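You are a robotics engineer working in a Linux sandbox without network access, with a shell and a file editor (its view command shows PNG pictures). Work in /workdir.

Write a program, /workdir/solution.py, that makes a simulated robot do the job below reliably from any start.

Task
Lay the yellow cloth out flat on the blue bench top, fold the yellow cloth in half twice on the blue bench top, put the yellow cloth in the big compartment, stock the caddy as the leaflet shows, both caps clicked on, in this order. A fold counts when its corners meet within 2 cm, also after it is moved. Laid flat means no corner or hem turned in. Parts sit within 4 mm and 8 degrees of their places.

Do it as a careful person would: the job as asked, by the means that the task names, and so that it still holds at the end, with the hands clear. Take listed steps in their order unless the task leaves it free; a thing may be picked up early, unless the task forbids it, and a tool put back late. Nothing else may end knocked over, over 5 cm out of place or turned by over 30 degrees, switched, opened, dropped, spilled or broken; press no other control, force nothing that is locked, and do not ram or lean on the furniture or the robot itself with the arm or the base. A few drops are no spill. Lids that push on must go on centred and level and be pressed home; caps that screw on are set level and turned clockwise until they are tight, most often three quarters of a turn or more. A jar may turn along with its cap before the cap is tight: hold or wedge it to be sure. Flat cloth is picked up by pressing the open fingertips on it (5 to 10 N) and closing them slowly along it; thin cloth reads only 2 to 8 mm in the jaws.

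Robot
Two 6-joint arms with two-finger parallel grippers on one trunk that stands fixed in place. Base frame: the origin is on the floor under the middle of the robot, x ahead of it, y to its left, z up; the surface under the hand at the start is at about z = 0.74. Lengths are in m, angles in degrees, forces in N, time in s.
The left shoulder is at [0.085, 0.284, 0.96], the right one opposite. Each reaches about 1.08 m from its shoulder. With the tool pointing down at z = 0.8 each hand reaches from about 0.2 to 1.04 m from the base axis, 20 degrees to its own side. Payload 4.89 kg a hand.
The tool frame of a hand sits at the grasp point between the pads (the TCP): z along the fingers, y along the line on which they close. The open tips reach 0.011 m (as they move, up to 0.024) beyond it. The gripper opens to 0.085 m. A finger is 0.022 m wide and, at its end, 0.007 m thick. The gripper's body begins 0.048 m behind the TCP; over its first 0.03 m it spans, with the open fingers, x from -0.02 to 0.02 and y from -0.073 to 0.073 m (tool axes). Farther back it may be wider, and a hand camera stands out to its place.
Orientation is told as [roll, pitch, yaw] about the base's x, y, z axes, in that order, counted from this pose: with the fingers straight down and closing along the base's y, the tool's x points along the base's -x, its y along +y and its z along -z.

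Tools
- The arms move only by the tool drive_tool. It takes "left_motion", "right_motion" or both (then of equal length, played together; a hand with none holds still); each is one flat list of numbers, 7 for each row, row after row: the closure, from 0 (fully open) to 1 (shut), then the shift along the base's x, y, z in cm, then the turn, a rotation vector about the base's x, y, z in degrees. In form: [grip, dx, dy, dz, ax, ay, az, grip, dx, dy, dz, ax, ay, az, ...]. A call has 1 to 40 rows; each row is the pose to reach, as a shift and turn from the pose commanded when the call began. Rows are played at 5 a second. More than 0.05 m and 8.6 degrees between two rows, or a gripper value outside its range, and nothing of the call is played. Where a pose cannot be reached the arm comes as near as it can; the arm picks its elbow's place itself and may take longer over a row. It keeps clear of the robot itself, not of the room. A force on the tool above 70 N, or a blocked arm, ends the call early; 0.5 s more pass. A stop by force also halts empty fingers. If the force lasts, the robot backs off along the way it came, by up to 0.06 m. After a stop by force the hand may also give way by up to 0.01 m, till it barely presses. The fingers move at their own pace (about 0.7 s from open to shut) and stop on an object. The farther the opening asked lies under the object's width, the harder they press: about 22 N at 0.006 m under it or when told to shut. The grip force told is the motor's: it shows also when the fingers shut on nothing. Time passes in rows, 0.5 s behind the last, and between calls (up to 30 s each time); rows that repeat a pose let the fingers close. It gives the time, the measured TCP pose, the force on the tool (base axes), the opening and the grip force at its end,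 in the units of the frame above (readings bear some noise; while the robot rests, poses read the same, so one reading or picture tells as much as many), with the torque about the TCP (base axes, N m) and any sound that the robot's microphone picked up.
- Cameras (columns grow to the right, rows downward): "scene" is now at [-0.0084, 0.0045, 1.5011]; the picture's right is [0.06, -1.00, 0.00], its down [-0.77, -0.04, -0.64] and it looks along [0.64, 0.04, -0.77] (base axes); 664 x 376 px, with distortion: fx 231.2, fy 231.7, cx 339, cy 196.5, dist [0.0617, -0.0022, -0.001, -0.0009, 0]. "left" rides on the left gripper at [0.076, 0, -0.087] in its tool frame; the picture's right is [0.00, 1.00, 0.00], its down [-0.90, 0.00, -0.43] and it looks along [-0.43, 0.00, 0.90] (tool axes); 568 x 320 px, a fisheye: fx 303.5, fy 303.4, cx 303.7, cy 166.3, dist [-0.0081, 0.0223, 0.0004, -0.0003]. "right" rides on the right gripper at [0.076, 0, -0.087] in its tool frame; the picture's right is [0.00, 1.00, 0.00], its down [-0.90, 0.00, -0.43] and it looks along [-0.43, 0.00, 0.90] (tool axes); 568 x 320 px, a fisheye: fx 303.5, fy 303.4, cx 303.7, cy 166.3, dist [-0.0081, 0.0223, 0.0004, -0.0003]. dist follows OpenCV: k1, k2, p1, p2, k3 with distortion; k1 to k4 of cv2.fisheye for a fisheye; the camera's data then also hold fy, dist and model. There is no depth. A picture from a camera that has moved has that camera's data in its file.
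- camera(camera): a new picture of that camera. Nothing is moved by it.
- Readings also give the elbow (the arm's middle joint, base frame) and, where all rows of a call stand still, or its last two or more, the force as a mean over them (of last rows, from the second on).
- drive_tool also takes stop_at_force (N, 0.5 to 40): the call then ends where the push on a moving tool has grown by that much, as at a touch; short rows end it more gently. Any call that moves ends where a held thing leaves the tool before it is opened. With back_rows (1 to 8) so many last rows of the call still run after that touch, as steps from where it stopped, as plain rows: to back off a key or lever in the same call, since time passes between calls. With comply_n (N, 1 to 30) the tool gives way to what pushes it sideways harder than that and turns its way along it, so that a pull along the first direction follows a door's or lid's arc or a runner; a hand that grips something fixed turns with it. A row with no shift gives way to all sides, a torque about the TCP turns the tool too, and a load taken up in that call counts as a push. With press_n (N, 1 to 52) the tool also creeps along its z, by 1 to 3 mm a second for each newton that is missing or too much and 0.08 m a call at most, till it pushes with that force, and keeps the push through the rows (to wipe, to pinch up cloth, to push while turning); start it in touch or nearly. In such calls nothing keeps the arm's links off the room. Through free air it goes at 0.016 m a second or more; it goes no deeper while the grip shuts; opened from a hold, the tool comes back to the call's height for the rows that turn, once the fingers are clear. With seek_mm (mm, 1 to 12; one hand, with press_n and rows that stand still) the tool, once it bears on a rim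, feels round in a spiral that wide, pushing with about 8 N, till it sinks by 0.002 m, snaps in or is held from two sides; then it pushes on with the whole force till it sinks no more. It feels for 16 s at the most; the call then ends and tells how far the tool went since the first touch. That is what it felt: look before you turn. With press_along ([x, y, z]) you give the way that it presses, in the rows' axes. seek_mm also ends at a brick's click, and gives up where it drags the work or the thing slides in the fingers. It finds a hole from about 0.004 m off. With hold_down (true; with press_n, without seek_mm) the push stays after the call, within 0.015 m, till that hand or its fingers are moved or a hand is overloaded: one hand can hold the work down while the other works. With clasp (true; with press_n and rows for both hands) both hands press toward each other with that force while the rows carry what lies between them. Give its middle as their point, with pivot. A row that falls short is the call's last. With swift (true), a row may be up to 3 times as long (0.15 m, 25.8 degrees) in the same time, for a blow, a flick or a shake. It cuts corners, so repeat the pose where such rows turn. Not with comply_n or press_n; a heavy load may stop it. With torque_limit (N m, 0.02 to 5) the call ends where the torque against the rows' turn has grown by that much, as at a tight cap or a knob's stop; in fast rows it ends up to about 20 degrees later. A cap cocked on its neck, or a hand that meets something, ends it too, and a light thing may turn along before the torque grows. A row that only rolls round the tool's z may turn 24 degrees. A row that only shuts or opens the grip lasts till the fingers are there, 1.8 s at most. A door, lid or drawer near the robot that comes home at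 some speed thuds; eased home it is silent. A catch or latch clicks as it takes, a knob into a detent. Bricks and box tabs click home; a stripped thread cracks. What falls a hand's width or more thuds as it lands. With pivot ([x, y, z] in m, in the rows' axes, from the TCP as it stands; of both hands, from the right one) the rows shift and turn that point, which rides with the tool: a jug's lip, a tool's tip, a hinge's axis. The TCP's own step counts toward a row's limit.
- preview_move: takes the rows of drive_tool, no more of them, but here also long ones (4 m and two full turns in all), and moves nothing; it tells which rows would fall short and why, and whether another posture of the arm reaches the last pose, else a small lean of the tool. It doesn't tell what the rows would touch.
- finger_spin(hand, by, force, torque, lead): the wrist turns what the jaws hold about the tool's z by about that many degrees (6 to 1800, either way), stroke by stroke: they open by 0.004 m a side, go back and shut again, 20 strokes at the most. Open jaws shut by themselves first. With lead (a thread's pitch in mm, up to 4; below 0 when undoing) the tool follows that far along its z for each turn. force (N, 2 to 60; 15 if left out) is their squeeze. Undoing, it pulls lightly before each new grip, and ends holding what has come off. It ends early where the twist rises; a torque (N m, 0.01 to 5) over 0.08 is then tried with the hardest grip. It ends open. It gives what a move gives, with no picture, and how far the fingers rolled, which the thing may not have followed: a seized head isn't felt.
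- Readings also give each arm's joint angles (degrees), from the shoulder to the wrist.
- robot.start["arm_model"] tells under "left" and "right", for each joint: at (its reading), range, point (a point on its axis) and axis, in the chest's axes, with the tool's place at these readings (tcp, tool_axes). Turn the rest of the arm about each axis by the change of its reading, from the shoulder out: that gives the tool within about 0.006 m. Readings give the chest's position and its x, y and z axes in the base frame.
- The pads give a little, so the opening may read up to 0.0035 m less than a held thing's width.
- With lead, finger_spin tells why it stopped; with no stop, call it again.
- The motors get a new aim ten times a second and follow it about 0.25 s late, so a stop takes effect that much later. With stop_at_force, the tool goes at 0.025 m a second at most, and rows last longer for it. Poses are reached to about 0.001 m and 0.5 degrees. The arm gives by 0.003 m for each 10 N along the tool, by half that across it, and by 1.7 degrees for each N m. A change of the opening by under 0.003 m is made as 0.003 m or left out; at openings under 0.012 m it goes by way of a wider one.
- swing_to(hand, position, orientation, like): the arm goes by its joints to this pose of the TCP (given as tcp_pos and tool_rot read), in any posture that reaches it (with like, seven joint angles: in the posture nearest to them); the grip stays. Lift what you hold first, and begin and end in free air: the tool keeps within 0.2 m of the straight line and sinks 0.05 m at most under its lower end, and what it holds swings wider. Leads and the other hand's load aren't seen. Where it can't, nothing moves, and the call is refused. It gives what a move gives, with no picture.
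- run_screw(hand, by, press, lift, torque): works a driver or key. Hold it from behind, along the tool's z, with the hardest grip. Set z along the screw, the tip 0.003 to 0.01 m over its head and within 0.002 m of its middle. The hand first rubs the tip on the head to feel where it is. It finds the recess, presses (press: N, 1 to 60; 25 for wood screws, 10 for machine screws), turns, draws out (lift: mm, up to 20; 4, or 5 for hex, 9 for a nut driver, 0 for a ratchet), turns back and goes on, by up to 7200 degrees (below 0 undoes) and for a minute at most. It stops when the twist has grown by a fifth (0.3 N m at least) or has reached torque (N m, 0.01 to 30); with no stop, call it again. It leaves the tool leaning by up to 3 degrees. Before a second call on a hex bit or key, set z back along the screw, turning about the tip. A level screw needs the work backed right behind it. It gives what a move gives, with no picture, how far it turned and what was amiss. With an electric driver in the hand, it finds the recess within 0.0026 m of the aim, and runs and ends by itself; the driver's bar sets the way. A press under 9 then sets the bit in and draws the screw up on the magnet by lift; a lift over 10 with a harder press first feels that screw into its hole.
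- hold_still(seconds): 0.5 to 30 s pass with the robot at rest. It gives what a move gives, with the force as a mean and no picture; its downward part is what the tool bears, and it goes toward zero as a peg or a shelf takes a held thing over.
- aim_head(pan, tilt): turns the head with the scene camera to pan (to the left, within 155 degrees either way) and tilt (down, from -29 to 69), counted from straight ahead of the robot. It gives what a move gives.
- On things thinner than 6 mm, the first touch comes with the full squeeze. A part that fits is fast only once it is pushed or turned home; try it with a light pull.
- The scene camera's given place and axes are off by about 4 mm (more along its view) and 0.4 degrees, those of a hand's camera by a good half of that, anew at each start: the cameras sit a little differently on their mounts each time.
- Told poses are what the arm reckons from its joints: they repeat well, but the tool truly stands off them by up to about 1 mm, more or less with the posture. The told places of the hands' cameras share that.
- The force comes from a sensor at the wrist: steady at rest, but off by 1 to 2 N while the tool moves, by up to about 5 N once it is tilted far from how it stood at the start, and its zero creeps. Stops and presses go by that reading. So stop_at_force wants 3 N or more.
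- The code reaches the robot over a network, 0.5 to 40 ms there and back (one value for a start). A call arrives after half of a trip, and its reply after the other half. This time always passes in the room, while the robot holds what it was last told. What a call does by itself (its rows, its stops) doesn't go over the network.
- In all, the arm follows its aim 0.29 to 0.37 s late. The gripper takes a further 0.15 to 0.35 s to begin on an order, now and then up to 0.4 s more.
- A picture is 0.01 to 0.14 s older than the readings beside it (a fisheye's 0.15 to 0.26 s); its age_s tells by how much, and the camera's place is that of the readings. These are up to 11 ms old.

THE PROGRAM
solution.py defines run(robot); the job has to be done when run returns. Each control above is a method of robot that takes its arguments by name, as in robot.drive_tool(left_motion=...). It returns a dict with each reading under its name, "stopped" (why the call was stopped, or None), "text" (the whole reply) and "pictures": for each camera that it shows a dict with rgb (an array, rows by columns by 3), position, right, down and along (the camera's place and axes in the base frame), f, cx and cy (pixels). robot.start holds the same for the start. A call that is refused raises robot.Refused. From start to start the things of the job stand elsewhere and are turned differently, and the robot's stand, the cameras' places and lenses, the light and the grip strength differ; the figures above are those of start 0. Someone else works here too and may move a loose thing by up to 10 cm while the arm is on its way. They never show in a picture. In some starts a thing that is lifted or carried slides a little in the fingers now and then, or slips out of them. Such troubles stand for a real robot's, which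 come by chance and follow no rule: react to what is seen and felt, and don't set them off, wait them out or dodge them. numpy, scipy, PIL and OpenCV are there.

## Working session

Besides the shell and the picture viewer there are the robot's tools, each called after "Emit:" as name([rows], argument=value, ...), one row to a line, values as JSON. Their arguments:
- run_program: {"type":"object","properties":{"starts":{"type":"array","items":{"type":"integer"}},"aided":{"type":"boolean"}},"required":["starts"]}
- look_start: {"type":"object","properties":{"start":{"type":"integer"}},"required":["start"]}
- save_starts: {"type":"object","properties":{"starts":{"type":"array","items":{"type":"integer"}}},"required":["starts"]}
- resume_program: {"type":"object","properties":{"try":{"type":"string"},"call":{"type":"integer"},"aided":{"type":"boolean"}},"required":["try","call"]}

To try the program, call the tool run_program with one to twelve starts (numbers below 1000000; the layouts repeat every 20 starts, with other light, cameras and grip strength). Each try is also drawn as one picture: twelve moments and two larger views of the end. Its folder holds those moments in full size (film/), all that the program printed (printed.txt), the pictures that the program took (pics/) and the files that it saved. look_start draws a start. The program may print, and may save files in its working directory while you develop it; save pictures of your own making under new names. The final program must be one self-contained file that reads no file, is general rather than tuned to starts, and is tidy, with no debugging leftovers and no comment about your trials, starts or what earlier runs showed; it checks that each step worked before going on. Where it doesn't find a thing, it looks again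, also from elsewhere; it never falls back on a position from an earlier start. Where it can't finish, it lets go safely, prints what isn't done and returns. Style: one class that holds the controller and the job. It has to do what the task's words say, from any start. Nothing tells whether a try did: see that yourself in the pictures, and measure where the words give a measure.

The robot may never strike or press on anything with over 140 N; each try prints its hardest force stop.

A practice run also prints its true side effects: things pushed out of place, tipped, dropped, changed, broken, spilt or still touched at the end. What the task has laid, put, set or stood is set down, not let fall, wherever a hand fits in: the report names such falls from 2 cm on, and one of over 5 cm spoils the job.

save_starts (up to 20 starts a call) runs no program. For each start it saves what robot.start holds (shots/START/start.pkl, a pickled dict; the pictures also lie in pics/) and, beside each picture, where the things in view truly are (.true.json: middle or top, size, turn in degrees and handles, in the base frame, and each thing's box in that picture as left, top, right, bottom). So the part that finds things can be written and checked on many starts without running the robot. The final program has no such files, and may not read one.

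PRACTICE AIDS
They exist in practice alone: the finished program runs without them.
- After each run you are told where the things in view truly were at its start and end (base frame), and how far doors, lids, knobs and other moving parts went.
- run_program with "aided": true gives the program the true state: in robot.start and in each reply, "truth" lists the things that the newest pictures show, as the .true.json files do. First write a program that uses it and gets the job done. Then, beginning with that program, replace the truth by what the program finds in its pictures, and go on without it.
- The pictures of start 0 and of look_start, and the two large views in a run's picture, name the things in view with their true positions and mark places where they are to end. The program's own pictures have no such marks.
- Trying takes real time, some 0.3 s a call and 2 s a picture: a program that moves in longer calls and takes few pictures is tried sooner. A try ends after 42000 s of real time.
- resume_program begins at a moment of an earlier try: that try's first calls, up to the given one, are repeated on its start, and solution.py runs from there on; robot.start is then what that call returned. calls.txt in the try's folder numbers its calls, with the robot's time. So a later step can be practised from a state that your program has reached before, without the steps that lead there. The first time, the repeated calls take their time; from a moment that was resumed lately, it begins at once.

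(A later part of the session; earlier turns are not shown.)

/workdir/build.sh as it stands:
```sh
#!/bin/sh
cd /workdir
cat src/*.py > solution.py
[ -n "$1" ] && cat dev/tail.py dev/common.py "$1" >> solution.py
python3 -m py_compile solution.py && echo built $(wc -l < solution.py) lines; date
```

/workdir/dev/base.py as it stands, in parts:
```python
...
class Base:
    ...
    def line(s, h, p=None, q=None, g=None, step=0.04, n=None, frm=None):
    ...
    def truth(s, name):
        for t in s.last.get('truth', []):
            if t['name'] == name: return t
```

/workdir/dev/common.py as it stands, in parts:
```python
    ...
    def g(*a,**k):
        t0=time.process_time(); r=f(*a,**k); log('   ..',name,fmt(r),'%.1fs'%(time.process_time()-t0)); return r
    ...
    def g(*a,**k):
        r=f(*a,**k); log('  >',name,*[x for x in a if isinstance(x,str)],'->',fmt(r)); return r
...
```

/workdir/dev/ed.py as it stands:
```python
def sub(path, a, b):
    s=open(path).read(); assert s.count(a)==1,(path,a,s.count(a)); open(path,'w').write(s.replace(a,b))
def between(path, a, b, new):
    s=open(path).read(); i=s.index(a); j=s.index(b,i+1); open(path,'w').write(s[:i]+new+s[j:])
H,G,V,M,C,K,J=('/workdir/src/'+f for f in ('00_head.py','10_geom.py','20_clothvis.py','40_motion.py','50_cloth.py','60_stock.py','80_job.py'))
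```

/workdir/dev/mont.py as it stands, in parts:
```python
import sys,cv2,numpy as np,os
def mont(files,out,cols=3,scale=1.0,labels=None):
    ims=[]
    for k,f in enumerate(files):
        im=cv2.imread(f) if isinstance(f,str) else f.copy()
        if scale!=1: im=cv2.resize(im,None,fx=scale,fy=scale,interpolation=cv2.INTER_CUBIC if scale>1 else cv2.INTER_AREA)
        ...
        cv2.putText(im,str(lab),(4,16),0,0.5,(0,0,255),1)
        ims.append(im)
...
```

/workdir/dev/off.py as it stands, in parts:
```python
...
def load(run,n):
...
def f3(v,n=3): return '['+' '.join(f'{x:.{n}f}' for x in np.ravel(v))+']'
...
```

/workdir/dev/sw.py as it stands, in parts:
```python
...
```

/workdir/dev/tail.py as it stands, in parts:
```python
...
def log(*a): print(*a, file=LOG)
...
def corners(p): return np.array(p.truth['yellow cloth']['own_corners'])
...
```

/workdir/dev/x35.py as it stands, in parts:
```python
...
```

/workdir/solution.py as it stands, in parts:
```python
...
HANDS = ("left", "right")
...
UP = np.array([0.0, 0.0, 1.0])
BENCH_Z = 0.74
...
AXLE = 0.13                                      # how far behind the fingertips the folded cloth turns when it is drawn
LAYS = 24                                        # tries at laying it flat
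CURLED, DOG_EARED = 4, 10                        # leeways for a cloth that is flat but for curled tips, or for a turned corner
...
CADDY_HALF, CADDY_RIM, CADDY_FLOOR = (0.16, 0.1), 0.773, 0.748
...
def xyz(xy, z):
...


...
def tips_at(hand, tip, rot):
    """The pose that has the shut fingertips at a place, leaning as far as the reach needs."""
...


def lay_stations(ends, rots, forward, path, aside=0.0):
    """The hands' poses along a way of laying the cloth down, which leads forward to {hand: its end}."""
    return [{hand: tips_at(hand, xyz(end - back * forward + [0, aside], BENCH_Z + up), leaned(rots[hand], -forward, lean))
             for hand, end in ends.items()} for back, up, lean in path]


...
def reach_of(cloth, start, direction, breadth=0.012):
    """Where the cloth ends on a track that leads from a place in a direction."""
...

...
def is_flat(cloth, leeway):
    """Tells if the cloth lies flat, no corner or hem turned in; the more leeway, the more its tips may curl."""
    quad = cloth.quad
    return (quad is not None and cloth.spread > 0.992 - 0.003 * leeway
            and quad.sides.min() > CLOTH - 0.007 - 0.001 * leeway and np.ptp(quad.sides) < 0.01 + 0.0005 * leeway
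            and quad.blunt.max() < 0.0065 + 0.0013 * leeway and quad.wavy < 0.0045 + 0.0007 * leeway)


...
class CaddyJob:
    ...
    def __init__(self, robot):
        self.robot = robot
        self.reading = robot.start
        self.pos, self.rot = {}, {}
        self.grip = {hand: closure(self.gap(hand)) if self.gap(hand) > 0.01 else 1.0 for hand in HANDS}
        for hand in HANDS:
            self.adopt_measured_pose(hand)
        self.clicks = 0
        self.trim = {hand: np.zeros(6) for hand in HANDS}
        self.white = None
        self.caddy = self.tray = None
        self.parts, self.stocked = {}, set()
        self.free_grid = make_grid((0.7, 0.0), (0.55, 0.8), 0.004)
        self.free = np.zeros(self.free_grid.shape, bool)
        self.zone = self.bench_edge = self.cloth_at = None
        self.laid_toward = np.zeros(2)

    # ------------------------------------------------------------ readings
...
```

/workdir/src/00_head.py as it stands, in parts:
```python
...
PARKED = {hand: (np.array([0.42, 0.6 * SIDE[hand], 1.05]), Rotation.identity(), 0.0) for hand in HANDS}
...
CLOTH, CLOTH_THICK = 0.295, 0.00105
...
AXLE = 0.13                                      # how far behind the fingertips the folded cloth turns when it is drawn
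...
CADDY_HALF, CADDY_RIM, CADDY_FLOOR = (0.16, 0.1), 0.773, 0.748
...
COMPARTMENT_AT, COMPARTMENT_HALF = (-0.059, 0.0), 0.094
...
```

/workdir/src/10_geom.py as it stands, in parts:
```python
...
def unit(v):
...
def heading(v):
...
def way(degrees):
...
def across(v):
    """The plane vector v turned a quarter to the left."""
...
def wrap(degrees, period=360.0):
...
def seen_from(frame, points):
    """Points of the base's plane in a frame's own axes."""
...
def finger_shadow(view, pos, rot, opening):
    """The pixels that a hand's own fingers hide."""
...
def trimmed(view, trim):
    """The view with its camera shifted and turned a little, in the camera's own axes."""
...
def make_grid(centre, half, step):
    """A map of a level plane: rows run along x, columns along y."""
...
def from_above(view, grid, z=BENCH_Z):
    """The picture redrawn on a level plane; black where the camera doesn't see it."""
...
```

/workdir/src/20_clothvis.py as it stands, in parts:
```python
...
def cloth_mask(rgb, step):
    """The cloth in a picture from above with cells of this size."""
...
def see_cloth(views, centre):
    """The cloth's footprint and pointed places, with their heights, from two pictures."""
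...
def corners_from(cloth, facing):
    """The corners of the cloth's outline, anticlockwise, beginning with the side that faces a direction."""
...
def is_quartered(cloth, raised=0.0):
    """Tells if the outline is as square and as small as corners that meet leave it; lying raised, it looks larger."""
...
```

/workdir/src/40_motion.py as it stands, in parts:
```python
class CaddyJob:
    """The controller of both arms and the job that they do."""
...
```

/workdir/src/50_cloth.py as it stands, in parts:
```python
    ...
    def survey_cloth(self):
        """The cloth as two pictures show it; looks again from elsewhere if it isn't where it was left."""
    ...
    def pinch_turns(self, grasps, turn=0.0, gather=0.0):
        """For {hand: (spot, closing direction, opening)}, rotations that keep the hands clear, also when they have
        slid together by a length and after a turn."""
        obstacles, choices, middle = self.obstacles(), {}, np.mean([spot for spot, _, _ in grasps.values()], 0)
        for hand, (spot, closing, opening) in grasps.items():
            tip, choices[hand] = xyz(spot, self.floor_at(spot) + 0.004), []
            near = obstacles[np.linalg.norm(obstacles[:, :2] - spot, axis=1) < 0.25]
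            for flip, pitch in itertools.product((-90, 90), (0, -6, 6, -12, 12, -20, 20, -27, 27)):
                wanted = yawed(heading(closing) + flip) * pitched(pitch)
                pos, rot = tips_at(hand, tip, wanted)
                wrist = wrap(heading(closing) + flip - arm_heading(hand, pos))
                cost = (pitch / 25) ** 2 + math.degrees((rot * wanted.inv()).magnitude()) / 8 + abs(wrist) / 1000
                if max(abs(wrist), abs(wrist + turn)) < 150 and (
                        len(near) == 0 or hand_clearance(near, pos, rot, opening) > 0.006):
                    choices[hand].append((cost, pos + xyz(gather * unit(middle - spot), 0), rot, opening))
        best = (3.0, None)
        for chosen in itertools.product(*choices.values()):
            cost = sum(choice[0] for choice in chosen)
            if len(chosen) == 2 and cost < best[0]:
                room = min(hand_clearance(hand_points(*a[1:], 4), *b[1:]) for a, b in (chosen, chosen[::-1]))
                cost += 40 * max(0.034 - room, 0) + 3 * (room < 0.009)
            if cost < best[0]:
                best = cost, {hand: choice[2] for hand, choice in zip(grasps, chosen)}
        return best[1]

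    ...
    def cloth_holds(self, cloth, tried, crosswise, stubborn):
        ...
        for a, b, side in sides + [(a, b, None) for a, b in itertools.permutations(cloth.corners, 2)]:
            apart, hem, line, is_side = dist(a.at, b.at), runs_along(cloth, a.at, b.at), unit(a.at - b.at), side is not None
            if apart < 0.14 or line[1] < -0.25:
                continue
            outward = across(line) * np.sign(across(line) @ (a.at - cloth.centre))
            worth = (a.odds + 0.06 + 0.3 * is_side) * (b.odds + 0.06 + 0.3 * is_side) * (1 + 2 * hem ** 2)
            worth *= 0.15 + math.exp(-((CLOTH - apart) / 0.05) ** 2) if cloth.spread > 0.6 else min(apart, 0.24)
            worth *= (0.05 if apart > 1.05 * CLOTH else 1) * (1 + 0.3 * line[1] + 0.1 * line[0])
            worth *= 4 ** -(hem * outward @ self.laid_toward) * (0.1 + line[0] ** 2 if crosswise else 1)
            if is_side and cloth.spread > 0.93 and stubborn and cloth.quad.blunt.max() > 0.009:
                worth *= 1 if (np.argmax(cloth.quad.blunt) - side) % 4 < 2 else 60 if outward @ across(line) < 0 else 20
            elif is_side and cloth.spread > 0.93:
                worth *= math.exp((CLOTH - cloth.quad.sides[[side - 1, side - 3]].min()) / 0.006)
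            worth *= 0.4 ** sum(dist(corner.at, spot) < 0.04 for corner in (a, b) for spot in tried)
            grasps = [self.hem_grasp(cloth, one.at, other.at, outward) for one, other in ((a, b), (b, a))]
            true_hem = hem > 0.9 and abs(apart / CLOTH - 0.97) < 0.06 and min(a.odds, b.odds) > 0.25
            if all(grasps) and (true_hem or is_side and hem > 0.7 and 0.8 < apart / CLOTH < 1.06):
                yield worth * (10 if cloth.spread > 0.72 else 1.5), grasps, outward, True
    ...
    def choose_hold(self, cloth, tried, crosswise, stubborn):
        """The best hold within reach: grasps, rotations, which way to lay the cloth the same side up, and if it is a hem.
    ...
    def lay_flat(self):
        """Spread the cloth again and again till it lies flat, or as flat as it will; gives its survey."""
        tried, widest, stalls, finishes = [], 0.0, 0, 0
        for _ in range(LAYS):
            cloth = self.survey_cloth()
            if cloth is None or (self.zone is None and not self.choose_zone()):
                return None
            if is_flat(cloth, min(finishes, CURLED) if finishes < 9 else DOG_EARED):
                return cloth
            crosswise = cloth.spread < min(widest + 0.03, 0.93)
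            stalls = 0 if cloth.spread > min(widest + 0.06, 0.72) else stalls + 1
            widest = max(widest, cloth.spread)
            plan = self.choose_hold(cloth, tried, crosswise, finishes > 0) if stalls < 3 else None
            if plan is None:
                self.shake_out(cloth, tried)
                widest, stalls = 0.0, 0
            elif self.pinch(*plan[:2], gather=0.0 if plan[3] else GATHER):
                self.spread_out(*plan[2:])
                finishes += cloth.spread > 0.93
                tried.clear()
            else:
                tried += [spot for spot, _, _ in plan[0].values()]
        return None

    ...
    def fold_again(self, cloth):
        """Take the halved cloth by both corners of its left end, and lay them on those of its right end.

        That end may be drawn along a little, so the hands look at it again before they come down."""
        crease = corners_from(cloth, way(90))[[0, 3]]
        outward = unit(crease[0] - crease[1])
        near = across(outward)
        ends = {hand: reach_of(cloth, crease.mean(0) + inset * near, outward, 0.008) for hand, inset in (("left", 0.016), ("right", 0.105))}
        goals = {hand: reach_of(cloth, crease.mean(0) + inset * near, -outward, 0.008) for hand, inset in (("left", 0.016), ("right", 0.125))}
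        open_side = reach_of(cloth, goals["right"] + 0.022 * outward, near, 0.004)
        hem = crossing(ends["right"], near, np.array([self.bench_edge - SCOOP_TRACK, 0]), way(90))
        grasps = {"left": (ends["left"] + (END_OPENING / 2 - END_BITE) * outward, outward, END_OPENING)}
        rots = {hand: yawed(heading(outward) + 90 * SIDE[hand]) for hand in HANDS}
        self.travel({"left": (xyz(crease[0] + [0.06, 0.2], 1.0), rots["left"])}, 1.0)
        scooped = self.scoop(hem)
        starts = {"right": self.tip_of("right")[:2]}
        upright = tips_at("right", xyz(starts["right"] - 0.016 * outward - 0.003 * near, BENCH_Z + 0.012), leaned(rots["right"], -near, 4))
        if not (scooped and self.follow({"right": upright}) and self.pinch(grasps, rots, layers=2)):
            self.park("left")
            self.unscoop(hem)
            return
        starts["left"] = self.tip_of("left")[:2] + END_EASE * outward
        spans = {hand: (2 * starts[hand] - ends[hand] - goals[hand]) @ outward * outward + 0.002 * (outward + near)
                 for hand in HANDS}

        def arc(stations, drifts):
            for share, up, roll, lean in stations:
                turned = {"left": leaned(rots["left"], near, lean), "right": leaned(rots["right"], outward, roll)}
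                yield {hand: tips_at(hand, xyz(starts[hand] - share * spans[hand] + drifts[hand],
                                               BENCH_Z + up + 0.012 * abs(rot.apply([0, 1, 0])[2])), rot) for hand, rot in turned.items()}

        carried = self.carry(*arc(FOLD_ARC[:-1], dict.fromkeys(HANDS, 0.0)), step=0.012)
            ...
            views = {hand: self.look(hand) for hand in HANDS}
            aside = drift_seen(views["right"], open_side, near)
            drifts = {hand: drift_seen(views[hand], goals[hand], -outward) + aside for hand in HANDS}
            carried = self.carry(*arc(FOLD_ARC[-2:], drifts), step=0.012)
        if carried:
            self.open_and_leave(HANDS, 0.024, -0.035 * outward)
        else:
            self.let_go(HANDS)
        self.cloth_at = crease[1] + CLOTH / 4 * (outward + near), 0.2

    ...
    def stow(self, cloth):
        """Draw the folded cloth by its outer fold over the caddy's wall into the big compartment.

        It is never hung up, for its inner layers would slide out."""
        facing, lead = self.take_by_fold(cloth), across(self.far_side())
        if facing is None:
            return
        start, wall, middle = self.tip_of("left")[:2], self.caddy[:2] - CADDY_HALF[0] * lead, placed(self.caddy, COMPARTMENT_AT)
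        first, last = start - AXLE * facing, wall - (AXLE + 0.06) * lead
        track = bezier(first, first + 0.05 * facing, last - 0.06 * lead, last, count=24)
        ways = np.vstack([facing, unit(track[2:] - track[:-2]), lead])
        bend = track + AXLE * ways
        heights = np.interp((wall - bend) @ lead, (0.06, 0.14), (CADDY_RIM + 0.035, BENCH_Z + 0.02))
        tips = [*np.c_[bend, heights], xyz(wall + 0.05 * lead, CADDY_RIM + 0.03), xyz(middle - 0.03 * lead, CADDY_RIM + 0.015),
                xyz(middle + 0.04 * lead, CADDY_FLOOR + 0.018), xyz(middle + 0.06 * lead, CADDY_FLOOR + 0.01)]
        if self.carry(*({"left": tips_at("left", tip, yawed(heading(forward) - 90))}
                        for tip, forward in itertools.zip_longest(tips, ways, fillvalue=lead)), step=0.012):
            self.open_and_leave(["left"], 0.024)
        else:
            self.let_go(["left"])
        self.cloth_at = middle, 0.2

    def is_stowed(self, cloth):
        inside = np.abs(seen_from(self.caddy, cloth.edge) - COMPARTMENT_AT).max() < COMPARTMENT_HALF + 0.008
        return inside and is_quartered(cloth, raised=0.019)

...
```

```bash
cd /workdir; cat > dev/e25.py <<'E'
exec(open('/workdir/dev/off.py').read())
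import re
def surveys(run):
    L=open(f'/workdir/runs/{run}/log.txt').read().split('\n')
    fits=[[np.array(x.split(),float) for x in re.findall(r'\[([^\]]*)\]',l)] for l in L if '.. fit_caddy' in l]; trim={'left':fits[1][1]/1000,'right':fits[2][1]/1000}
    def V(n):
        v=load(run,n); v=trimmed(v,trim[v.cam]); r=v.reading; h=v.cam
        v.valid=np.float32(~finger_shadow(v,np.array(r[h+'_tcp_pos']),Rotation.from_euler('xyz',r[h+'_tool_rot'],degrees=True),r[h+'_finger_gap'])); return v
    sv=[]; out=[]
    for i,l in enumerate(L):
        if 'camera right view_cloth' in l: sv.append(int(l.split()[0][1:]))
        if '> survey_cloth' in l and 'None' not in l: out.append((i,sv[-2:]))
    def get(ns):
        vs=[V(n) for n in ns]; C=np.array(vs[1].truth['yellow cloth']['own_corners']); G=make_grid(vs[1].origin,0.45,0.004); P=G.xy[cloth_mask(from_above(vs[1],G),0.004)]
        c=see_cloth(vs,(P.min(0)+P.max(0))/2); c.C=C; c.views=vs; return c
    return L,out,get
if __name__=='__main__':
  rows=[]
  for d in sorted(sum([glob.glob(f'/workdir/runs/{a}*') for a in sys.argv[1:]],[])):
    run=os.path.basename(d); L,out,get=surveys(run); edge=float([l for l in L if 'choose_zone ->' in l][0].split()[-1])
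    for i,l in enumerate(L):
        if l.startswith('RES hem'):
            ns=[n for k,n in out if k<i][-1]; c=get(ns); q=corners_from(c,way(90)); C=c.C[np.argsort(-c.C[:,1])]
            F=C[:,:2].copy()
            for k in (0,1):
                if C[k,0]<edge+.002 and C[k,2]<.743: F[k,0]=edge-np.hypot(edge-C[k,0],.742-C[k,2])
            true=heading(F[:2].mean(0)-F[2:].mean(0))
            cand=[heading(q[0]-q[3]),heading(q[1]-q[2]),heading(q[1]-q[0])-90,heading(q[2]-q[3])-90,heading(q[0]+CLOTH/2*unit(q[1]-q[0])-q[2])]
            e=[wrap(x-true)*5.15 for x in cand]; rows.append(e); print(run[-3:],f3(e,0),'sides',f3(np.linalg.norm(np.roll(q,-1,0)-q,axis=1)*1000,0),end=' | ')
  rows=np.array(rows); print('\nmed',np.median(rows,0).round(1),'sd',rows.std(0).round(1),'max',np.abs(rows-np.median(rows,0)).max(0).round(1))
E
time python3 dev/e25.py 051 062 064 | fold -w 240
```

```text
104 [3 -10 -6 2 -2] sides [139 300 153 296] | 105 [-5 -10 -16 0 -7] sides [144 304 149 295] | 105 [2 -1 -6 8 -1] sides [147 304 150 296] | 106 [1 4 -16 10 2] sides [149 307 147 294] | 106 [-7 -5 -11 -11 -5] sides [148 297 146 297] | 107 [4 
4 -9 3 3] sides [149 301 149 295] | 107 [3 -4 -4 1 -1] sides [144 299 151 296] | 108 [-9 -16 -9 -3 -11] sides [143 301 150 298] | 108 [-2 -7 -6 2 -5] sides [145 302 151 298] | 109 [0 3 -3 0 0] sides [150 301 147 299] | 110 [-1 -0 1 -2 -2] s
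ides [149 296 149 297] | 110 [-4 -10 -8 -4 -8] sides [145 300 151 298] | 111 [1 2 1 -5 -1] sides [151 297 150 300] | 112 [3 -4 -4 7 -0] sides [144 302 151 296] | 118 [2 -13 -7 10 -2] sides [137 301 152 293] | 121 [6 8 -14 9 6] sides [149 30
6 146 295] | 121 [-15 -16 -17 -2 -12] sides [144 300 145 293] | 122 [5 -1 2 5 2] sides [145 300 150 299] | 123 [-2 0 -2 0 -2] sides [149 301 148 300] | 124 [4 -2 -11 4 -1] sides [146 305 152 298] | 132 [2 1 -9 2 -0] sides [149 300 150 295] 
| 133 [1 2 -6 12 1] sides [148 304 147 295] | 134 [-0 -1 -6 -3 -1] sides [148 299 148 298] | 135 [2 -5 -1 6 -2] sides [145 299 152 296] | 136 [-3 -0 -12 -3 -1] sides [149 301 146 296] | 137 [1 -6 -3 8 -2] sides [144 303 151 297] | 139 [2 2 
-1 3 2] sides [148 296 148 294] | 141 [3 2 -9 2 3] sides [147 301 148 295] | 160 [1 -0 -5 1 -0] sides [147 299 149 296] | 161 [2 -12 -1 2 -4] sides [139 299 153 297] | 165 [2 -12 -8 6 -2] sides [138 302 152 295] | 166 [-0 1 -10 5 -1] sides 
[149 303 148 295] | 167 [0 2 -11 4 -1] sides [150 304 149 297] | 168 [-3 -1 -6 -2 -4] sides [151 300 148 298] | 169 [1 -1 -4 4 -0] sides [147 298 149 294] | 170 [-1 -0 -3 -3 -2] sides [149 300 148 300] | 171 [6 6 6 7 4] sides [149 298 150 2
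97] | 178 [-17 0 -8 13 -2] sides [150 302 133 292] | 179 [-1 -1 -5 -7 -2] sides [148 296 149 297] | 
med [ 1.1 -0.7 -6.1  2.  -1.3] sd [4.8 5.8 5.  5.2 3.6] max [17.9 15.1 12.2 12.6 11. ]
real	0m14.588s
user	0m11.939s
sys	0m2.505s
```

```bash
cd /workdir; for d in runs/062_* runs/064_*; do echo "$d $(tail -1 $d/calls.txt | cut -d' ' -f2) $(stat -c %y $d/p002.pkl | cut -c9-19) $(stat -c %y $d/log.txt | cut -c9-19) $(stat -c %y $d/calls.txt | cut -c9-19) $(tail -2 $d/printed.txt | tr '\n' ' ' | cut -c1-60)"; done; cat dev/tail.py | head -50 | cut -c1-200
```

```text
runs/062_start120 660.4 31 19:37:32 31 20:21:58 01 00:00:00 Not done: folding the cloth once; folding it again; putting 
runs/062_start122 657.6 31 19:37:31 31 20:42:13 01 00:00:00 The job is done. 
runs/062_start123 749.4 31 19:36:43 31 21:01:30 01 00:00:00 SystemError: too long  
runs/062_start124 538.9 31 19:36:43 31 20:23:11 01 00:00:00 The job is done. 
runs/062_start132 525.8 31 19:37:30 31 20:23:47 01 00:00:00 The job is done. 
runs/062_start133 877.1 31 19:37:31 31 21:07:25 01 00:00:00 The job is done. 
runs/062_start134 788.3 31 19:37:28 31 20:53:50 01 00:00:00 The job is done. 
runs/062_start135 617.1 31 19:36:44 31 20:36:19 01 00:00:00 The job is done. 
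runs/062_start136 822.6 31 19:36:43 31 20:53:08 01 00:00:00 The job is done. 
runs/062_start137 722.9 31 19:37:31 31 21:01:24 01 00:00:00 SystemError: too long  
runs/062_start139 790.1 31 19:36:45 31 21:02:36 01 00:00:00 SystemError: too long  
runs/062_start141 721.4 31 19:36:42 31 21:02:54 01 00:00:00 SystemError: too long  
runs/064_start160 706.0 31 21:25:09 31 22:50:20 01 00:00:00 The job is done. 
runs/064_start161 789.9 31 21:25:02 31 23:08:00 01 00:00:00 SystemError: too long  
runs/064_start163 623.7 31 21:25:05 31 22:52:46 01 00:00:00 SystemError: too long  
runs/064_start165 859.7 31 21:25:10 31 23:13:43 01 00:00:00 The job is done. 
runs/064_start166 724.1 31 21:25:08 31 22:51:27 01 00:00:00 The job is done. 
runs/064_start167 630.5 31 21:26:31 31 22:50:35 01 00:00:00 SystemError: too long  
runs/064_start168 676.6 31 21:26:31 31 22:42:54 01 00:00:00 The job is done. 
runs/064_start169 552.5 31 21:26:21 31 22:53:32 01 00:00:00 SystemError: too long  
runs/064_start170 637.5 31 21:26:27 31 22:42:17 01 00:00:00 The job is done. 
runs/064_start171 644.9 31 21:25:10 31 22:53:53 01 00:00:00 SystemError: too long  
runs/064_start178 602.9 31 21:26:31 31 22:33:07 01 00:00:00 The job is done. 
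runs/064_start179 567.3 31 21:26:21 31 22:31:48 01 00:00:00 The job is done. 


# ================= DEV ONLY =================
import os, time, sys, pickle, traceback
START = int(os.getcwd().split('start')[-1]) if 'start' in os.getcwd() else 0
LOG = open('log.txt', 'w', buffering=1) if 'runs' in os.getcwd() else sys.stdout
def log(*a): print(*a, file=LOG)
def f3(v, n=3): return '[' + ' '.join(f'{x:.{n}f}' for x in np.ravel(v)) + ']'
class Proxy:
    def __init__(s, r):
        s.r = r; s.start = r.start; s.Refused = r.Refused; s.n = 0; s.truth = {}; s.keep(r.start); s.t0 = time.time(); s.npic = 0; s.last = None; s.lc = ''; s.show = True
    def keep(s, rep):
        for t in rep.get('truth', []) or []: s.truth[t['name']] = t
    def cloth(s):
        t = s.truth.get('yellow cloth')
        if not t: return ''
        c = np.array(t['own_corners']); c[:, 2] -= 0.74
        return 'cloth ' + ''.join(f3(x * 1000, 0) for x in c) + f" open {t['lies_open']} top {1000*(t['top_z']-.74):.0f}"
    def __getattr__(s, name):
        def call(**kw):
            rep = getattr(s.r, name)(**kw); s.n += 1; s.keep(rep)
            who = sys._getframe(1); names = []
            while who:
                if who.f_code.co_name not in ('drive', 'follow', 'move', 'run', '<module>', 'look', '<listcomp>', '<genexpr>', 'exp', 'g', 'travel', 'carry') and 'solution' in who.f_code.co_filename: 
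                who = who.f_back
            tag = '<'.join(names[:2])
            if name == 'camera':
                s.npic += 1
                pickle.dump(dict(pic=rep['pictures'][kw['camera']], cam=kw['camera'], truth=dict(s.truth), tag=tag, reading=getattr(s,'last',None)), open(f'p{s.n:03d}.pkl', 'wb'))
                log(f'#{s.n} camera {kw["camera"]} {tag}')
            elif 't' in rep:
                s.last = {k: v for k, v in rep.items() if k not in ('pictures', 'truth', 'text')}
                hs = [h for h in HANDS if h + '_motion' in kw or kw.get('hand') == h] or list(HANDS)
                extra = [f'{k}: {str(v)[:110]}' for k, v in rep.items() if k not in s.start and k not in ('truth', 'pictures') and 'joints allow' not in k and 'mean force' not in k]
                log(f'#{s.n} t{rep["t"]} {tag}', *[f'{h[0].upper()}{f3(rep[h+"_tcp_pos"],4)}{f3(rep[h+"_tool_rot"],0)} F{f3(rep[h+"_wrist_force"],1)} T{f3(rep[h+"_ft_torque"],2)} g{1000*rep[h+"_finger
                    ('STOP ' + rep['stopped'][:90]) if rep['stopped'] else '', *extra)
                c = s.cloth()
                if c != getattr(s, 'lc', '') and getattr(s,'show',True): log('      ', c)
                s.lc = c
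            return rep
        return call
def run(robot):
    p = Proxy(robot); job = CaddyJob(p)
    try: exp(job, p)
    except Exception: log(traceback.format_exc()); print(traceback.format_exc()[-90:])
    log('wall', round(time.time() - p.t0))
RUN = int(os.path.basename(os.getcwd())[:3]) if 'runs' in os.getcwd() else 0
def corners(p): return np.array(p.truth['yellow cloth']['own_corners'])
def pinch2(j, G, opening, press=7, slow=0, h=0.83):
    j.travel({k:(xyz(at,BENCH_Z+TIP+0.015),yawed(y),closure(opening)) for k,(at,y) in G.items()},h)
```

```bash
cd /workdir; cat > dev/e26.py <<'E'
__name__='x'; exec(open('/workdir/dev/e25.py').read())
for d in sorted(sum([glob.glob(f'/workdir/runs/{a}*') for a in sys.argv[1:]],[])):
    run=os.path.basename(d); L,out,get=surveys(run)
    fits=[[np.array(x.split(),float) for x in re.findall(r'\[([^\]]*)\]',l)] for l in L if '.. fit_caddy' in l]; caddy=fits[1][0]
    for i,l in enumerate(L):
        if '> stow' in l:
            nx=[n for k,n in out if k>i]
            if not nx: continue
            c=get(nx[0]); e=seen_from(caddy,c.edge)-COMPARTMENT_AT; q=c.quad
            if np.abs(e).max()<.2: print(run[-3:],'lo',f3(e.min(0)*1000,0),'hi',f3(e.max(0)*1000,0),q and f3(q.sides*1000,0)+' w%.1f'%(q.wavy*1000),is_quartered(c,.019),'true %.0f'%(1000*np.linalg.norm(c.C[:,None]-c.C,axis=-1).max())); break
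E
python3 dev/e26.py 062 064
```

```text
122 lo [-91 -68] hi [72 89] [160 153 155 148] w1.9 True true 13
124 lo [-97 -75] hi [63 83] [157 158 153 158] w1.2 True true 9
132 lo [-91 -76] hi [70 82] [158 155 158 151] w1.5 True true 12
133 lo [-101 -72] hi [61 84] [155 156 150 161] w1.4 True true 16
134 lo [-96 -70] hi [65 87] [160 154 156 149] w1.2 True true 8
135 lo [-89 -72] hi [79 90] [161 154 156 150] w1.4 True true 17
136 lo [-86 -68] hi [77 85] [160 151 157 149] w2.6 True true 20
137 lo [-68 -94] hi [109 89] [167 150 149 162] w3.5 True true 15
160 lo [-95 -70] hi [65 86] [154 158 152 157] w2.0 True true 60
161 lo [-111 -91] hi [87 101] [162 160 146 153] w6.2 True true 18
165 lo [-92 -75] hi [74 79] [153 157 149 161] w1.1 True true 18
166 lo [-87 -72] hi [75 84] [154 155 151 160] w2.0 True true 14
167 lo [-109 -74] hi [65 96] [159 159 147 160] w2.2 True true 9
168 lo [-97 -72] hi [64 83] [150 159 154 161] w2.4 True true 11
170 lo [-102 -65] hi [61 91] [161 157 157 149] w2.2 True true 15
171 lo [-106 -100] hi [102 100] [154 153 151 160] w2.5 True true 25
178 lo [-94 -81] hi [74 84] [165 152 151 165] w2.7 True true 33
179 lo [-101 -64] hi [62 91] [155 159 151 161] w1.2 True true 12
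```

```bash
cd /workdir; cat > dev/e27.py <<'E'
__name__='x'; exec(open('/workdir/dev/e25.py').read())
res=[]
for d in sorted(sum([glob.glob(f'/workdir/runs/{a}*') for a in sys.argv[1:]],[])):
    run=os.path.basename(d); L,out,get=surveys(run)
    fits=[[np.array(x.split(),float) for x in re.findall(r'\[([^\]]*)\]',l)] for l in L if '.. fit_caddy' in l]; caddy=fits[1][0]
    for i,l in enumerate(L):
        if '> stow' in l:
            nx=[n for k,n in out if k>i]
            if not nx: continue
            c=get(nx[0]); e=seen_from(caddy,c.edge)-COMPARTMENT_AT; q=c.quad
            if np.abs(e).max()<.2:
                b=get([n for k,n in out if k<i][-1]); qb=corners_from(b,way(90)); facing=across(unit(qb[0]-qb[1]))
                lift=[x for x in L[:i] if x.startswith('RES lift')][-1]; tip=np.array(lift.split('tips [')[1].split(']')[0].split(),float)[:2]/1000
                lead=-way(caddy[2]); wall=caddy[:2]-CADDY_HALF[0]*lead; first,last=tip-AXLE*facing,wall-(AXLE+.06)*lead
                dd=last-first; ang=np.mean([wrap(heading(q.corners[k]-q.corners[k-1])-caddy[2],90) for k in range(4)])
                res.append((round(dd@lead*1000),run[-3:],'side %.0f'%(1000*dd@-across(lead)),'facing %.0f lead %.0f'%(heading(facing),heading(lead)),'tip',f3(tip*1000,0),'angle %.0f'%ang,'mid',f3((e.min(0)+e.max(0))*500,0))); break
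for r in sorted(res): print(*r)
E
python3 dev/e27.py 062 064
```

```text
-993 137 side -185 facing 102 lead -92 tip [334 -286] angle -12 mid [20 -3]
173 161 side 170 facing 101 lead 87 tip [332 -280] angle -22 mid [-12 5]
182 135 side 293 facing 98 lead 99 tip [483 -301] angle 5 mid [-5 9]
212 124 side 155 facing 100 lead 85 tip [381 -328] angle 0 mid [-17 4]
213 160 side 181 facing 101 lead 89 tip [429 -201] angle -0 mid [-15 8]
213 170 side 247 facing 100 lead 95 tip [332 -257] angle 1 mid [-21 13]
223 134 side 186 facing 94 lead 89 tip [430 -355] angle 2 mid [-15 8]
224 167 side 229 facing 102 lead 94 tip [432 -358] angle -8 mid [-22 11]
235 122 side 203 facing 97 lead 90 tip [480 -256] angle 3 mid [-10 10]
238 166 side 117 facing 101 lead 81 tip [381 -251] angle 1 mid [-6 6]
238 179 side 171 facing 101 lead 87 tip [382 -205] angle -1 mid [-19 13]
247 165 side 168 facing 99 lead 86 tip [480 -202] angle -2 mid [-9 2]
251 178 side 186 facing 107 lead 90 tip [425 -262] angle -2 mid [-10 2]
267 132 side 208 facing 89 lead 90 tip [382 -377] angle 2 mid [-11 3]
268 171 side 160 facing 95 lead 86 tip [382 -323] angle -41 mid [-2 0]
273 136 side 213 facing 109 lead 92 tip [378 -195] angle -1 mid [-5 9]
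274 168 side 208 facing 89 lead 88 tip [431 -373] angle 1 mid [-16 5]
297 133 side 157 facing 99 lead 87 tip [435 -251] angle 1 mid [-20 6]
```

```bash
cd /workdir; awk '/plan_scoop/{f=1} f' runs/064_start171/log.txt | head -22 | cut -c1-250;  grep -B1 "> survey_cloth" runs/064_start171/log.txt | grep camera | awk '{printf "%s ", $1}'; S=300 NC=4 python3 dev/sw.py 064 171:196,213,233,256
```

```text
  > plan_scoop -> RES [-30 0] lean 38 [358 -453 11][377 -435 11][363 -451 21][352 -448 4]
#236 t527.3 take_by_fold<stow R[0.4395 -0.3963 0.7712][0 -22 95] F[2.0 0.5 -0.7] T[-0.04 0.22 0.13] g40.5/0 
#237 t530.6 take_by_fold<stow R[0.4113 -0.3962 0.7671][-0 -22 95] F[3.7 0.2 5.1] T[0.00 0.07 0.14] g40.7/1  right_still pressing with: 6
#238 t536.9 take_by_fold<stow L[0.3806 -0.2899 0.8014][-38 0 5] F[0.3 1.7 -2.4] T[-0.36 0.04 -0.05] g45.3/0  right_still pressing with: 6
#239 camera left take_by_fold<stow
   .. drift_seen [0.7 -8.4] 0.0s
#240 t546.2 take_by_fold<stow L[0.3224 -0.3326 0.7789][-38 0 2] F[0.1 1.8 -3.3] T[-0.46 0.01 -0.04] g45.3/0  right_still pressing with: 6
#241 t549.5 take_by_fold<stow L[0.3822 -0.3246 0.7783][-38 0 5] F[-0.6 1.4 -2.3] T[-0.34 -0.03 -0.01] g45.3/0  right_still pressing with: 6
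#242 t551.4 take_by_fold<stow L[0.3808 -0.3084 0.7728][-38 0 5] F[-0.4 0.9 -1.6] T[-0.47 -0.05 -0.01] g3.9/32  right_still pressing with: 6
#243 t553.3 take_by_fold<stow R[0.4093 -0.3962 0.8147][0 -22 95] F[2.1 0.2 -1.7] T[0.06 0.23 0.15] g40.5/0 
#244 t558.2 park<take_by_fold R[0.4193 -0.6002 1.0489][0 0 0] F[0.5 0.1 0.3] T[-0.01 0.05 0.02] g85.1/0 
  > take_by_fold -> RES 3.9 [319 -425 10][343 -416 9][317 -412 20][318 -414 4]
RES lift 3.9 85.1  [319 -425 10][343 -416 9][317 -412 20][318 -414 4]  tips [382 -323 13][420 -600 286]
#245 t566.8 stow<work_on L[0.6153 -0.1624 0.7845][-0 0 -38] F[-1.2 0.0 -0.4] T[-0.03 -0.14 0.06] g3.9/31 
#246 t575.5 stow<work_on L[0.6046 0.2202 0.7994][0 -0 -4] F[-1.1 0.5 -0.6] T[-0.09 -0.17 -0.04] g3.9/32 
#247 t577.2 stow<work_on L[0.6081 0.2701 0.7832][0 -0 -4] F[-0.8 -0.1 0.7] T[-0.11 -0.14 -0.01] g3.9/32 
RES held 3.9 85.1  [510 208 19][533 205 17][513 214 28][515 216 11]  max 25  tips [608 271 18][420 -600 286]
#248 t578.7 open_and_leave<leave L[0.6084 0.2704 0.7823][0 -0 -4] F[-1.0 0.2 -1.0] T[-0.03 -0.14 0.02] g23.9/0 
#249 t580.4 open_and_leave<leave L[0.6080 0.2701 0.8420][0 -0 -4] F[-1.3 0.4 -0.9] T[-0.05 -0.19 0.00] g23.9/0 
  > stow -> None
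#250 t586.1 view_cloth<survey_cloth L[0.4499 0.6608 1.0496][-0 -0 0] F[-1.0 0.2 -0.8] T[-0.01 -0.16 0.01] g85.1/0 R[0.5495 0.1099 0.9576][0 26 -90] F[1.9 -0.7 -0.8] T[0.12 0.20 0.15] g85.1/0 
#251 camera right view_cloth<survey_cloth
#34 #55 #73 #93 #114 #134 #155 #175 #196 #213 #233 #253 #258 #263 #268 #272 
```

```bash
cd /workdir; S=300 NC=4 python3 dev/sw.py 064 171:196,213,233,253
```

```text
(no output)
```

View /workdir/tmp/a.png

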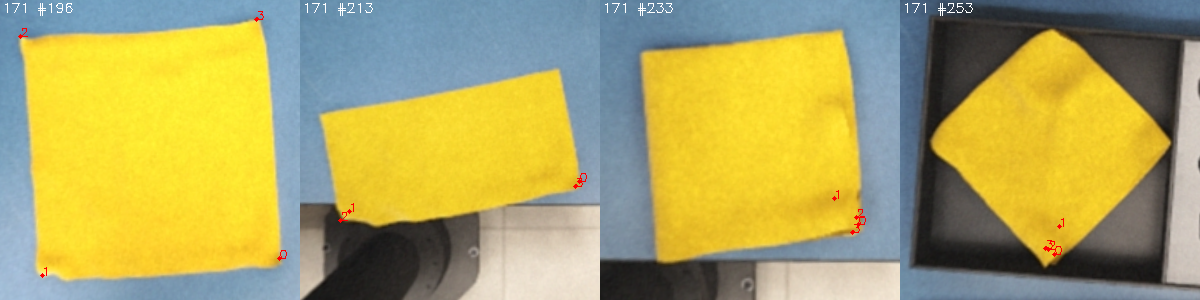

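```bash
cd /workdir; rm -rf tmp/src_bak064; cp -r src tmp/src_bak064; python3 - <<'E'
exec(open('/workdir/dev/ed.py').read())
sub(C,'''        """For {hand: (spot, closing direction, opening)}, rotations that keep the hands clear, also when they have
        slid together by a length and after a turn."""''','''        """For {hand: (spot, closing direction, opening)}, rotations that have both fingertips level and keep the hands
        clear, also when they have slid together by a length and after a turn."""''')
sub(C,'''                if max(abs(wrist), abs(wrist + turn)) < 150 and (
''','''                if max(abs(wrist), abs(wrist + turn)) < 150 and abs(rot.apply([0, 1, 0])[2]) < 0.04 and (
''')
sub(C,'''            worth *= 4 ** -(hem * outward @ self.laid_toward) * (0.1 + line[0] ** 2 if crosswise else 1)
''','''            held_last = hem * outward @ self.laid_toward
            worth *= 4 ** -held_last * (0.05 if held_last > 0.7 and cloth.spread > 0.93 else 1)
            worth *= 0.1 + line[0] ** 2 if crosswise else 1
''')
sub(V,'np.ptp(quad.sides) < 0.01 + 0.0005 * leeway','np.ptp(quad.sides) < 0.01 + 0.0008 * leeway')
sub(V,'quad.wavy < 0.0045 + 0.0007 * leeway','quad.wavy < 0.0045 + 0.001 * leeway')
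between(C,'''        crease = corners_from(cloth, way(90))[[0, 3]]''','''        open_side =''','''        far_left, near_left, near_right, far_right = corners_from(cloth, way(90))
        outward = unit(far_left + CLOTH / 2 * unit(near_left - far_left) - near_right)
        near = across(outward)
        ends = {hand: reach_of(cloth, far_left + inset * near, outward, 0.008) for hand, inset in zip(HANDS, (0.016, 0.105))}
        goals = {hand: reach_of(cloth, start, -outward, 0.008)
                 for hand, start in zip(HANDS, (far_right + 0.016 * near, near_right - 0.024 * near))}
''')
sub(C,'xyz(crease[0] + [0.06, 0.2], 1.0)','xyz(far_left + [0.06, 0.2], 1.0)')
sub(C,'@ outward * outward + 0.002 * (outward + near)','@ outward * outward + 0.002 * outward + 0.003 * near')
sub(C,'''                yield {hand: tips_at(hand, xyz(starts[hand] - share * spans[hand] + drifts[hand],
                                               BENCH_Z + up + 0.012 * abs(rot.apply([0, 1, 0])[2])), rot) for hand, rot in turned.items()}
''','''                yield {hand: tips_over(hand, xyz(starts[hand] - share * spans[hand] + drifts[hand], BENCH_Z + up), rot)
                       for hand, rot in turned.items()}
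''')
sub(C,'self.cloth_at = crease[1] + CLOTH / 4','self.cloth_at = far_right + CLOTH / 4')
sub(G,'''def lay_stations(''','''def tips_over(hand, tip, rot):
    """Like tips_at, but raised by as much as a leaning hand's lower fingertip sinks when it opens a little."""
    rot = tips_at(hand, tip, rot)[1]
    return tips_at(hand, tip + 0.012 * np.abs(rot.inv().apply(UP)[:2]).sum() * UP, rot)


def lay_stations(''')
sub(C,'''xyz(middle - 0.03 * lead, CADDY_RIM + 0.015),
                xyz(middle + 0.04 * lead, CADDY_FLOOR + 0.018), xyz(middle + 0.06 * lead, CADDY_FLOOR + 0.01)]''','''xyz(middle + 0.018 * lead, CADDY_RIM + 0.02),
                xyz(middle + 0.042 * lead, CADDY_FLOOR + 0.022), xyz(middle + 0.056 * lead, CADDY_FLOOR + 0.01)]''')
sub(C,'COMPARTMENT_HALF + 0.008','COMPARTMENT_HALF + 0.024')
sub(C,'''        for _ in range(LAYS):
            cloth = self.survey_cloth()''','''        for _ in self.lays:
            cloth = self.survey_cloth()''')
sub(M,'''        self.laid_toward = np.zeros(2)
''','''        self.laid_toward, self.lays = np.zeros(2), iter(range(LAYS))
''')
sub(H,'LAYS = 24                                        # tries at laying it flat','LAYS = 22                                        # tries at laying it flat, in all')
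E
grep -n -A12 "def fold_again" src/50_cloth.py | cut -c1-170; ./build.sh dev/x35.py; python3 -m pyflakes solution.py 2>&1 | head; python3 - <<'E'
import ast;ast.parse(open('/workdir/solution.py').read());print('ok')
E
```

```text
416:    def fold_again(self, cloth):
417-        """Take the halved cloth by both corners of its left end, and lay them on those of its right end.
418-
419-        That end may be drawn along a little, so the hands look at it again before they come down."""
420-        far_left, near_left, near_right, far_right = corners_from(cloth, way(90))
421-        outward = unit(far_left + CLOTH / 2 * unit(near_left - far_left) - near_right)
422-        near = across(outward)
423-        ends = {hand: reach_of(cloth, far_left + inset * near, outward, 0.008) for hand, inset in zip(HANDS, (0.016, 0.105))}
424-        goals = {hand: reach_of(cloth, start, -outward, 0.008)
425-                 for hand, start in zip(HANDS, (far_right + 0.016 * near, near_right - 0.024 * near))}
426-        open_side = reach_of(cloth, goals["right"] + 0.022 * outward, near, 0.004)
427-        hem = crossing(ends["right"], near, np.array([self.bench_edge - SCOOP_TRACK, 0]), way(90))
428-        grasps = {"left": (ends["left"] + (END_OPENING / 2 - END_BITE) * outward, outward, END_OPENING)}
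built 2015 lines
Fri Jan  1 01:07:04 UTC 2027
python3.13: No module named pyflakes
ok
```

```bash
cd /workdir; cat > dev/e28.py <<'E'
__name__='x'; exec(open('/workdir/dev/e25.py').read())
class Mock:
    Refused=RuntimeError
    def __init__(s,run):
        s.pic=pickle.load(open(f'/workdir/runs/{run}/p034.pkl','rb'))['pic']; s.start={'stopped':None,'text':''}; s.trace=[]
        for h in HANDS: s.start.update({h+'_tcp_pos':PARKED[h][0],h+'_tool_rot':[0,0,0],h+'_wrist_force':[0,0,0],h+'_finger_gap':.085})
        s.r=dict(s.start)
    def drive_tool(s,**k):
        s.r=dict(s.r)
        for h in HANDS:
            if h+'_motion' in k:
                m=np.reshape(k[h+'_motion'],(-1,7))[-1]; s.r[h+'_tcp_pos']=np.array(s.r[h+'_tcp_pos'])+m[1:4]/100
                s.r[h+'_tool_rot']=(Rotation.from_rotvec(m[4:],degrees=True)*Rotation.from_euler('xyz',s.r[h+'_tool_rot'],degrees=True)).as_euler('xyz',degrees=True); s.r[h+'_finger_gap']=max(.085*(1-m[0]),.0024)
        s.trace.append(' '.join(f3(np.array(s.r[h+'_tcp_pos'])*1000,0)+f3(s.r[h+'_tool_rot'],0) for h in HANDS)); return s.r
    def camera(s,camera): return {'pictures':{camera:s.pic}}
    def preview_move(s,**k): return {'text':''}
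def job(run):
    L,out,get=surveys(run); j=CaddyJob(Mock(run)); j.caddy=[[np.array(x.split(),float) for x in re.findall(r'\[([^\]]*)\]',l)] for l in L if '.. fit_caddy' in l][1][0]
    z=[l for l in L if 'choose_zone ->' in l][0]; j.zone=np.array(z.split('[')[1].split(']')[0].split(),float); j.free[:]=True; j.bench_edge=float(z.split()[-1]); return j,L,out,get
if len(sys.argv)<2:
  j,L,out,get=job('064_start161')
  for k,ns in out[4:14]:
    c=get(ns); j.laid_toward=way(180); r=j.choose_hold(c,[],False,True)
    print(ns,[ (np.linalg.norm(c.C[:,:2]-g[0],axis=1).argmin(),f3(r[1][h].as_euler('xyz',degrees=True),0)) for h,g in r[0].items()],r[2].round(),r[3])
  j,L,out,get=job('064_start169'); j.fold_again(get([146,148])); print(*j.robot.trace[-5:],sep='\n')
  j,L,out,get=job('064_start178'); j.fold_again(get([113,115])); print(*j.robot.trace[-3:-2],sep='\n'); j.stow(get([133,135])); print(*j.robot.trace[-4:],sep='\n')
E
python3 dev/e28.py | sed 's/np.int64//g'; grep -A3 "RES held" runs/064_start169/log.txt | head -4 | cut -c1-200;  grep "RES held" runs/064_start178/log.txt | cut -c1-200
```

```text
[106, 108] [((3), '[0 0 -5]'), ((2), '[0 0 -5]')] [-1.  0.] True
[125, 127] [((3), '[0 -20 -9]'), ((2), '[0 -6 -9]')] [-1.  0.] True
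[144, 146] [((1), '[0 -6 -12]'), ((0), '[0 0 -12]')] [-1.  0.] True
[164, 166] [((3), '[0 0 -2]'), ((2), '[0 0 -2]')] [-1.  0.] True
[184, 186] [((3), '[0 0 -5]'), ((2), '[0 0 -5]')] [-1.  0.] True
[203, 205] [((3), '[-0 -12 -9]'), ((2), '[0 0 -9]')] [-1.  0.] True
[222, 224] [((1), '[0 -6 -12]'), ((0), '[0 0 -12]')] [-1.  0.] True
[242, 244] [((3), '[0 0 3]'), ((2), '[0 0 3]')] [-1.  0.] True
[262, 264] [((3), '[0 0 -3]'), ((2), '[0 0 -3]')] [-1.  0.] True
[281, 283] [((1), '[-0 -6 -5]'), ((0), '[0 0 -5]')] [-1.  0.] True
[481 -219 791][0 0 -170] [368 -249 776][0 -4 10]
[519 -422 803][17 2 -170] [406 -458 803][32 -0 10]
[522 -445 777][21 7 -169] [411 -484 775][38 0 10]
[522 -445 777][21 7 -169] [411 -484 775][38 0 10]
[526 -477 835][31 9 -167] [417 -518 835][38 0 10]
[541 -350 774][2 1 -169] [417 -387 775][38 0 11]
[649 268 818][-0 0 -0] [420 -600 1050][0 0 -0]
[649 330 782][-0 0 -0] [420 -600 1050][0 0 -0]
[649 330 782][-0 0 -0] [420 -600 1050][0 0 -0]
[649 330 842][-0 0 -0] [420 -600 1050][0 0 -0]
RES held 2.3 2.7  [355 -203 -15][400 -495 1][403 -495 10][352 -210 -5]  max 297  tips [482 -201 13][527 -460 13]
#143 t317.9 open_and_leave<leave L[0.4818 -0.2001 0.7773][-0 0 -80] F[0.4 -0.3 0.1] T[0.04 0.05 0.01] g26.2/0 R[0.5275 -0.4597 0.7770][-0 0 -80] F[0.0 0.0 0.2] T[-0.02 0.02 -0.01] g25.8/0 
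#144 t319.7 open_and_leave<leave L[0.5071 -0.1961 0.8373][-0 0 -80] F[0.0 -0.9 -0.2] T[0.13 -0.01 0.00] g26.2/0 R[0.5516 -0.4560 0.8370][-0 0 -80] F[0.3 0.1 0.5] T[-0.03 0.06 0.00] g25.8/0 
  > fold_once -> None
RES held 2.3 3.2  [425 -400 5][413 -396 1][359 -109 -4][356 -111 -7]  max 299  tips [482 -97 13][527 -356 13]
RES held 2.9 2.3  [431 -408 4][419 -406 2][408 -388 38][406 -387 37]  max 46  tips [528 -349 9][402 -372 16]
RES held 2.9 84.8  [591 201 11][581 205 9][571 209 12][570 228 13]  max 34  tips [649 334 18][420 -600 286]
```

```bash
cd /workdir
./build.sh dev/x35.py
```

```text
built 2015 lines
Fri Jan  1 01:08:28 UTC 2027
```

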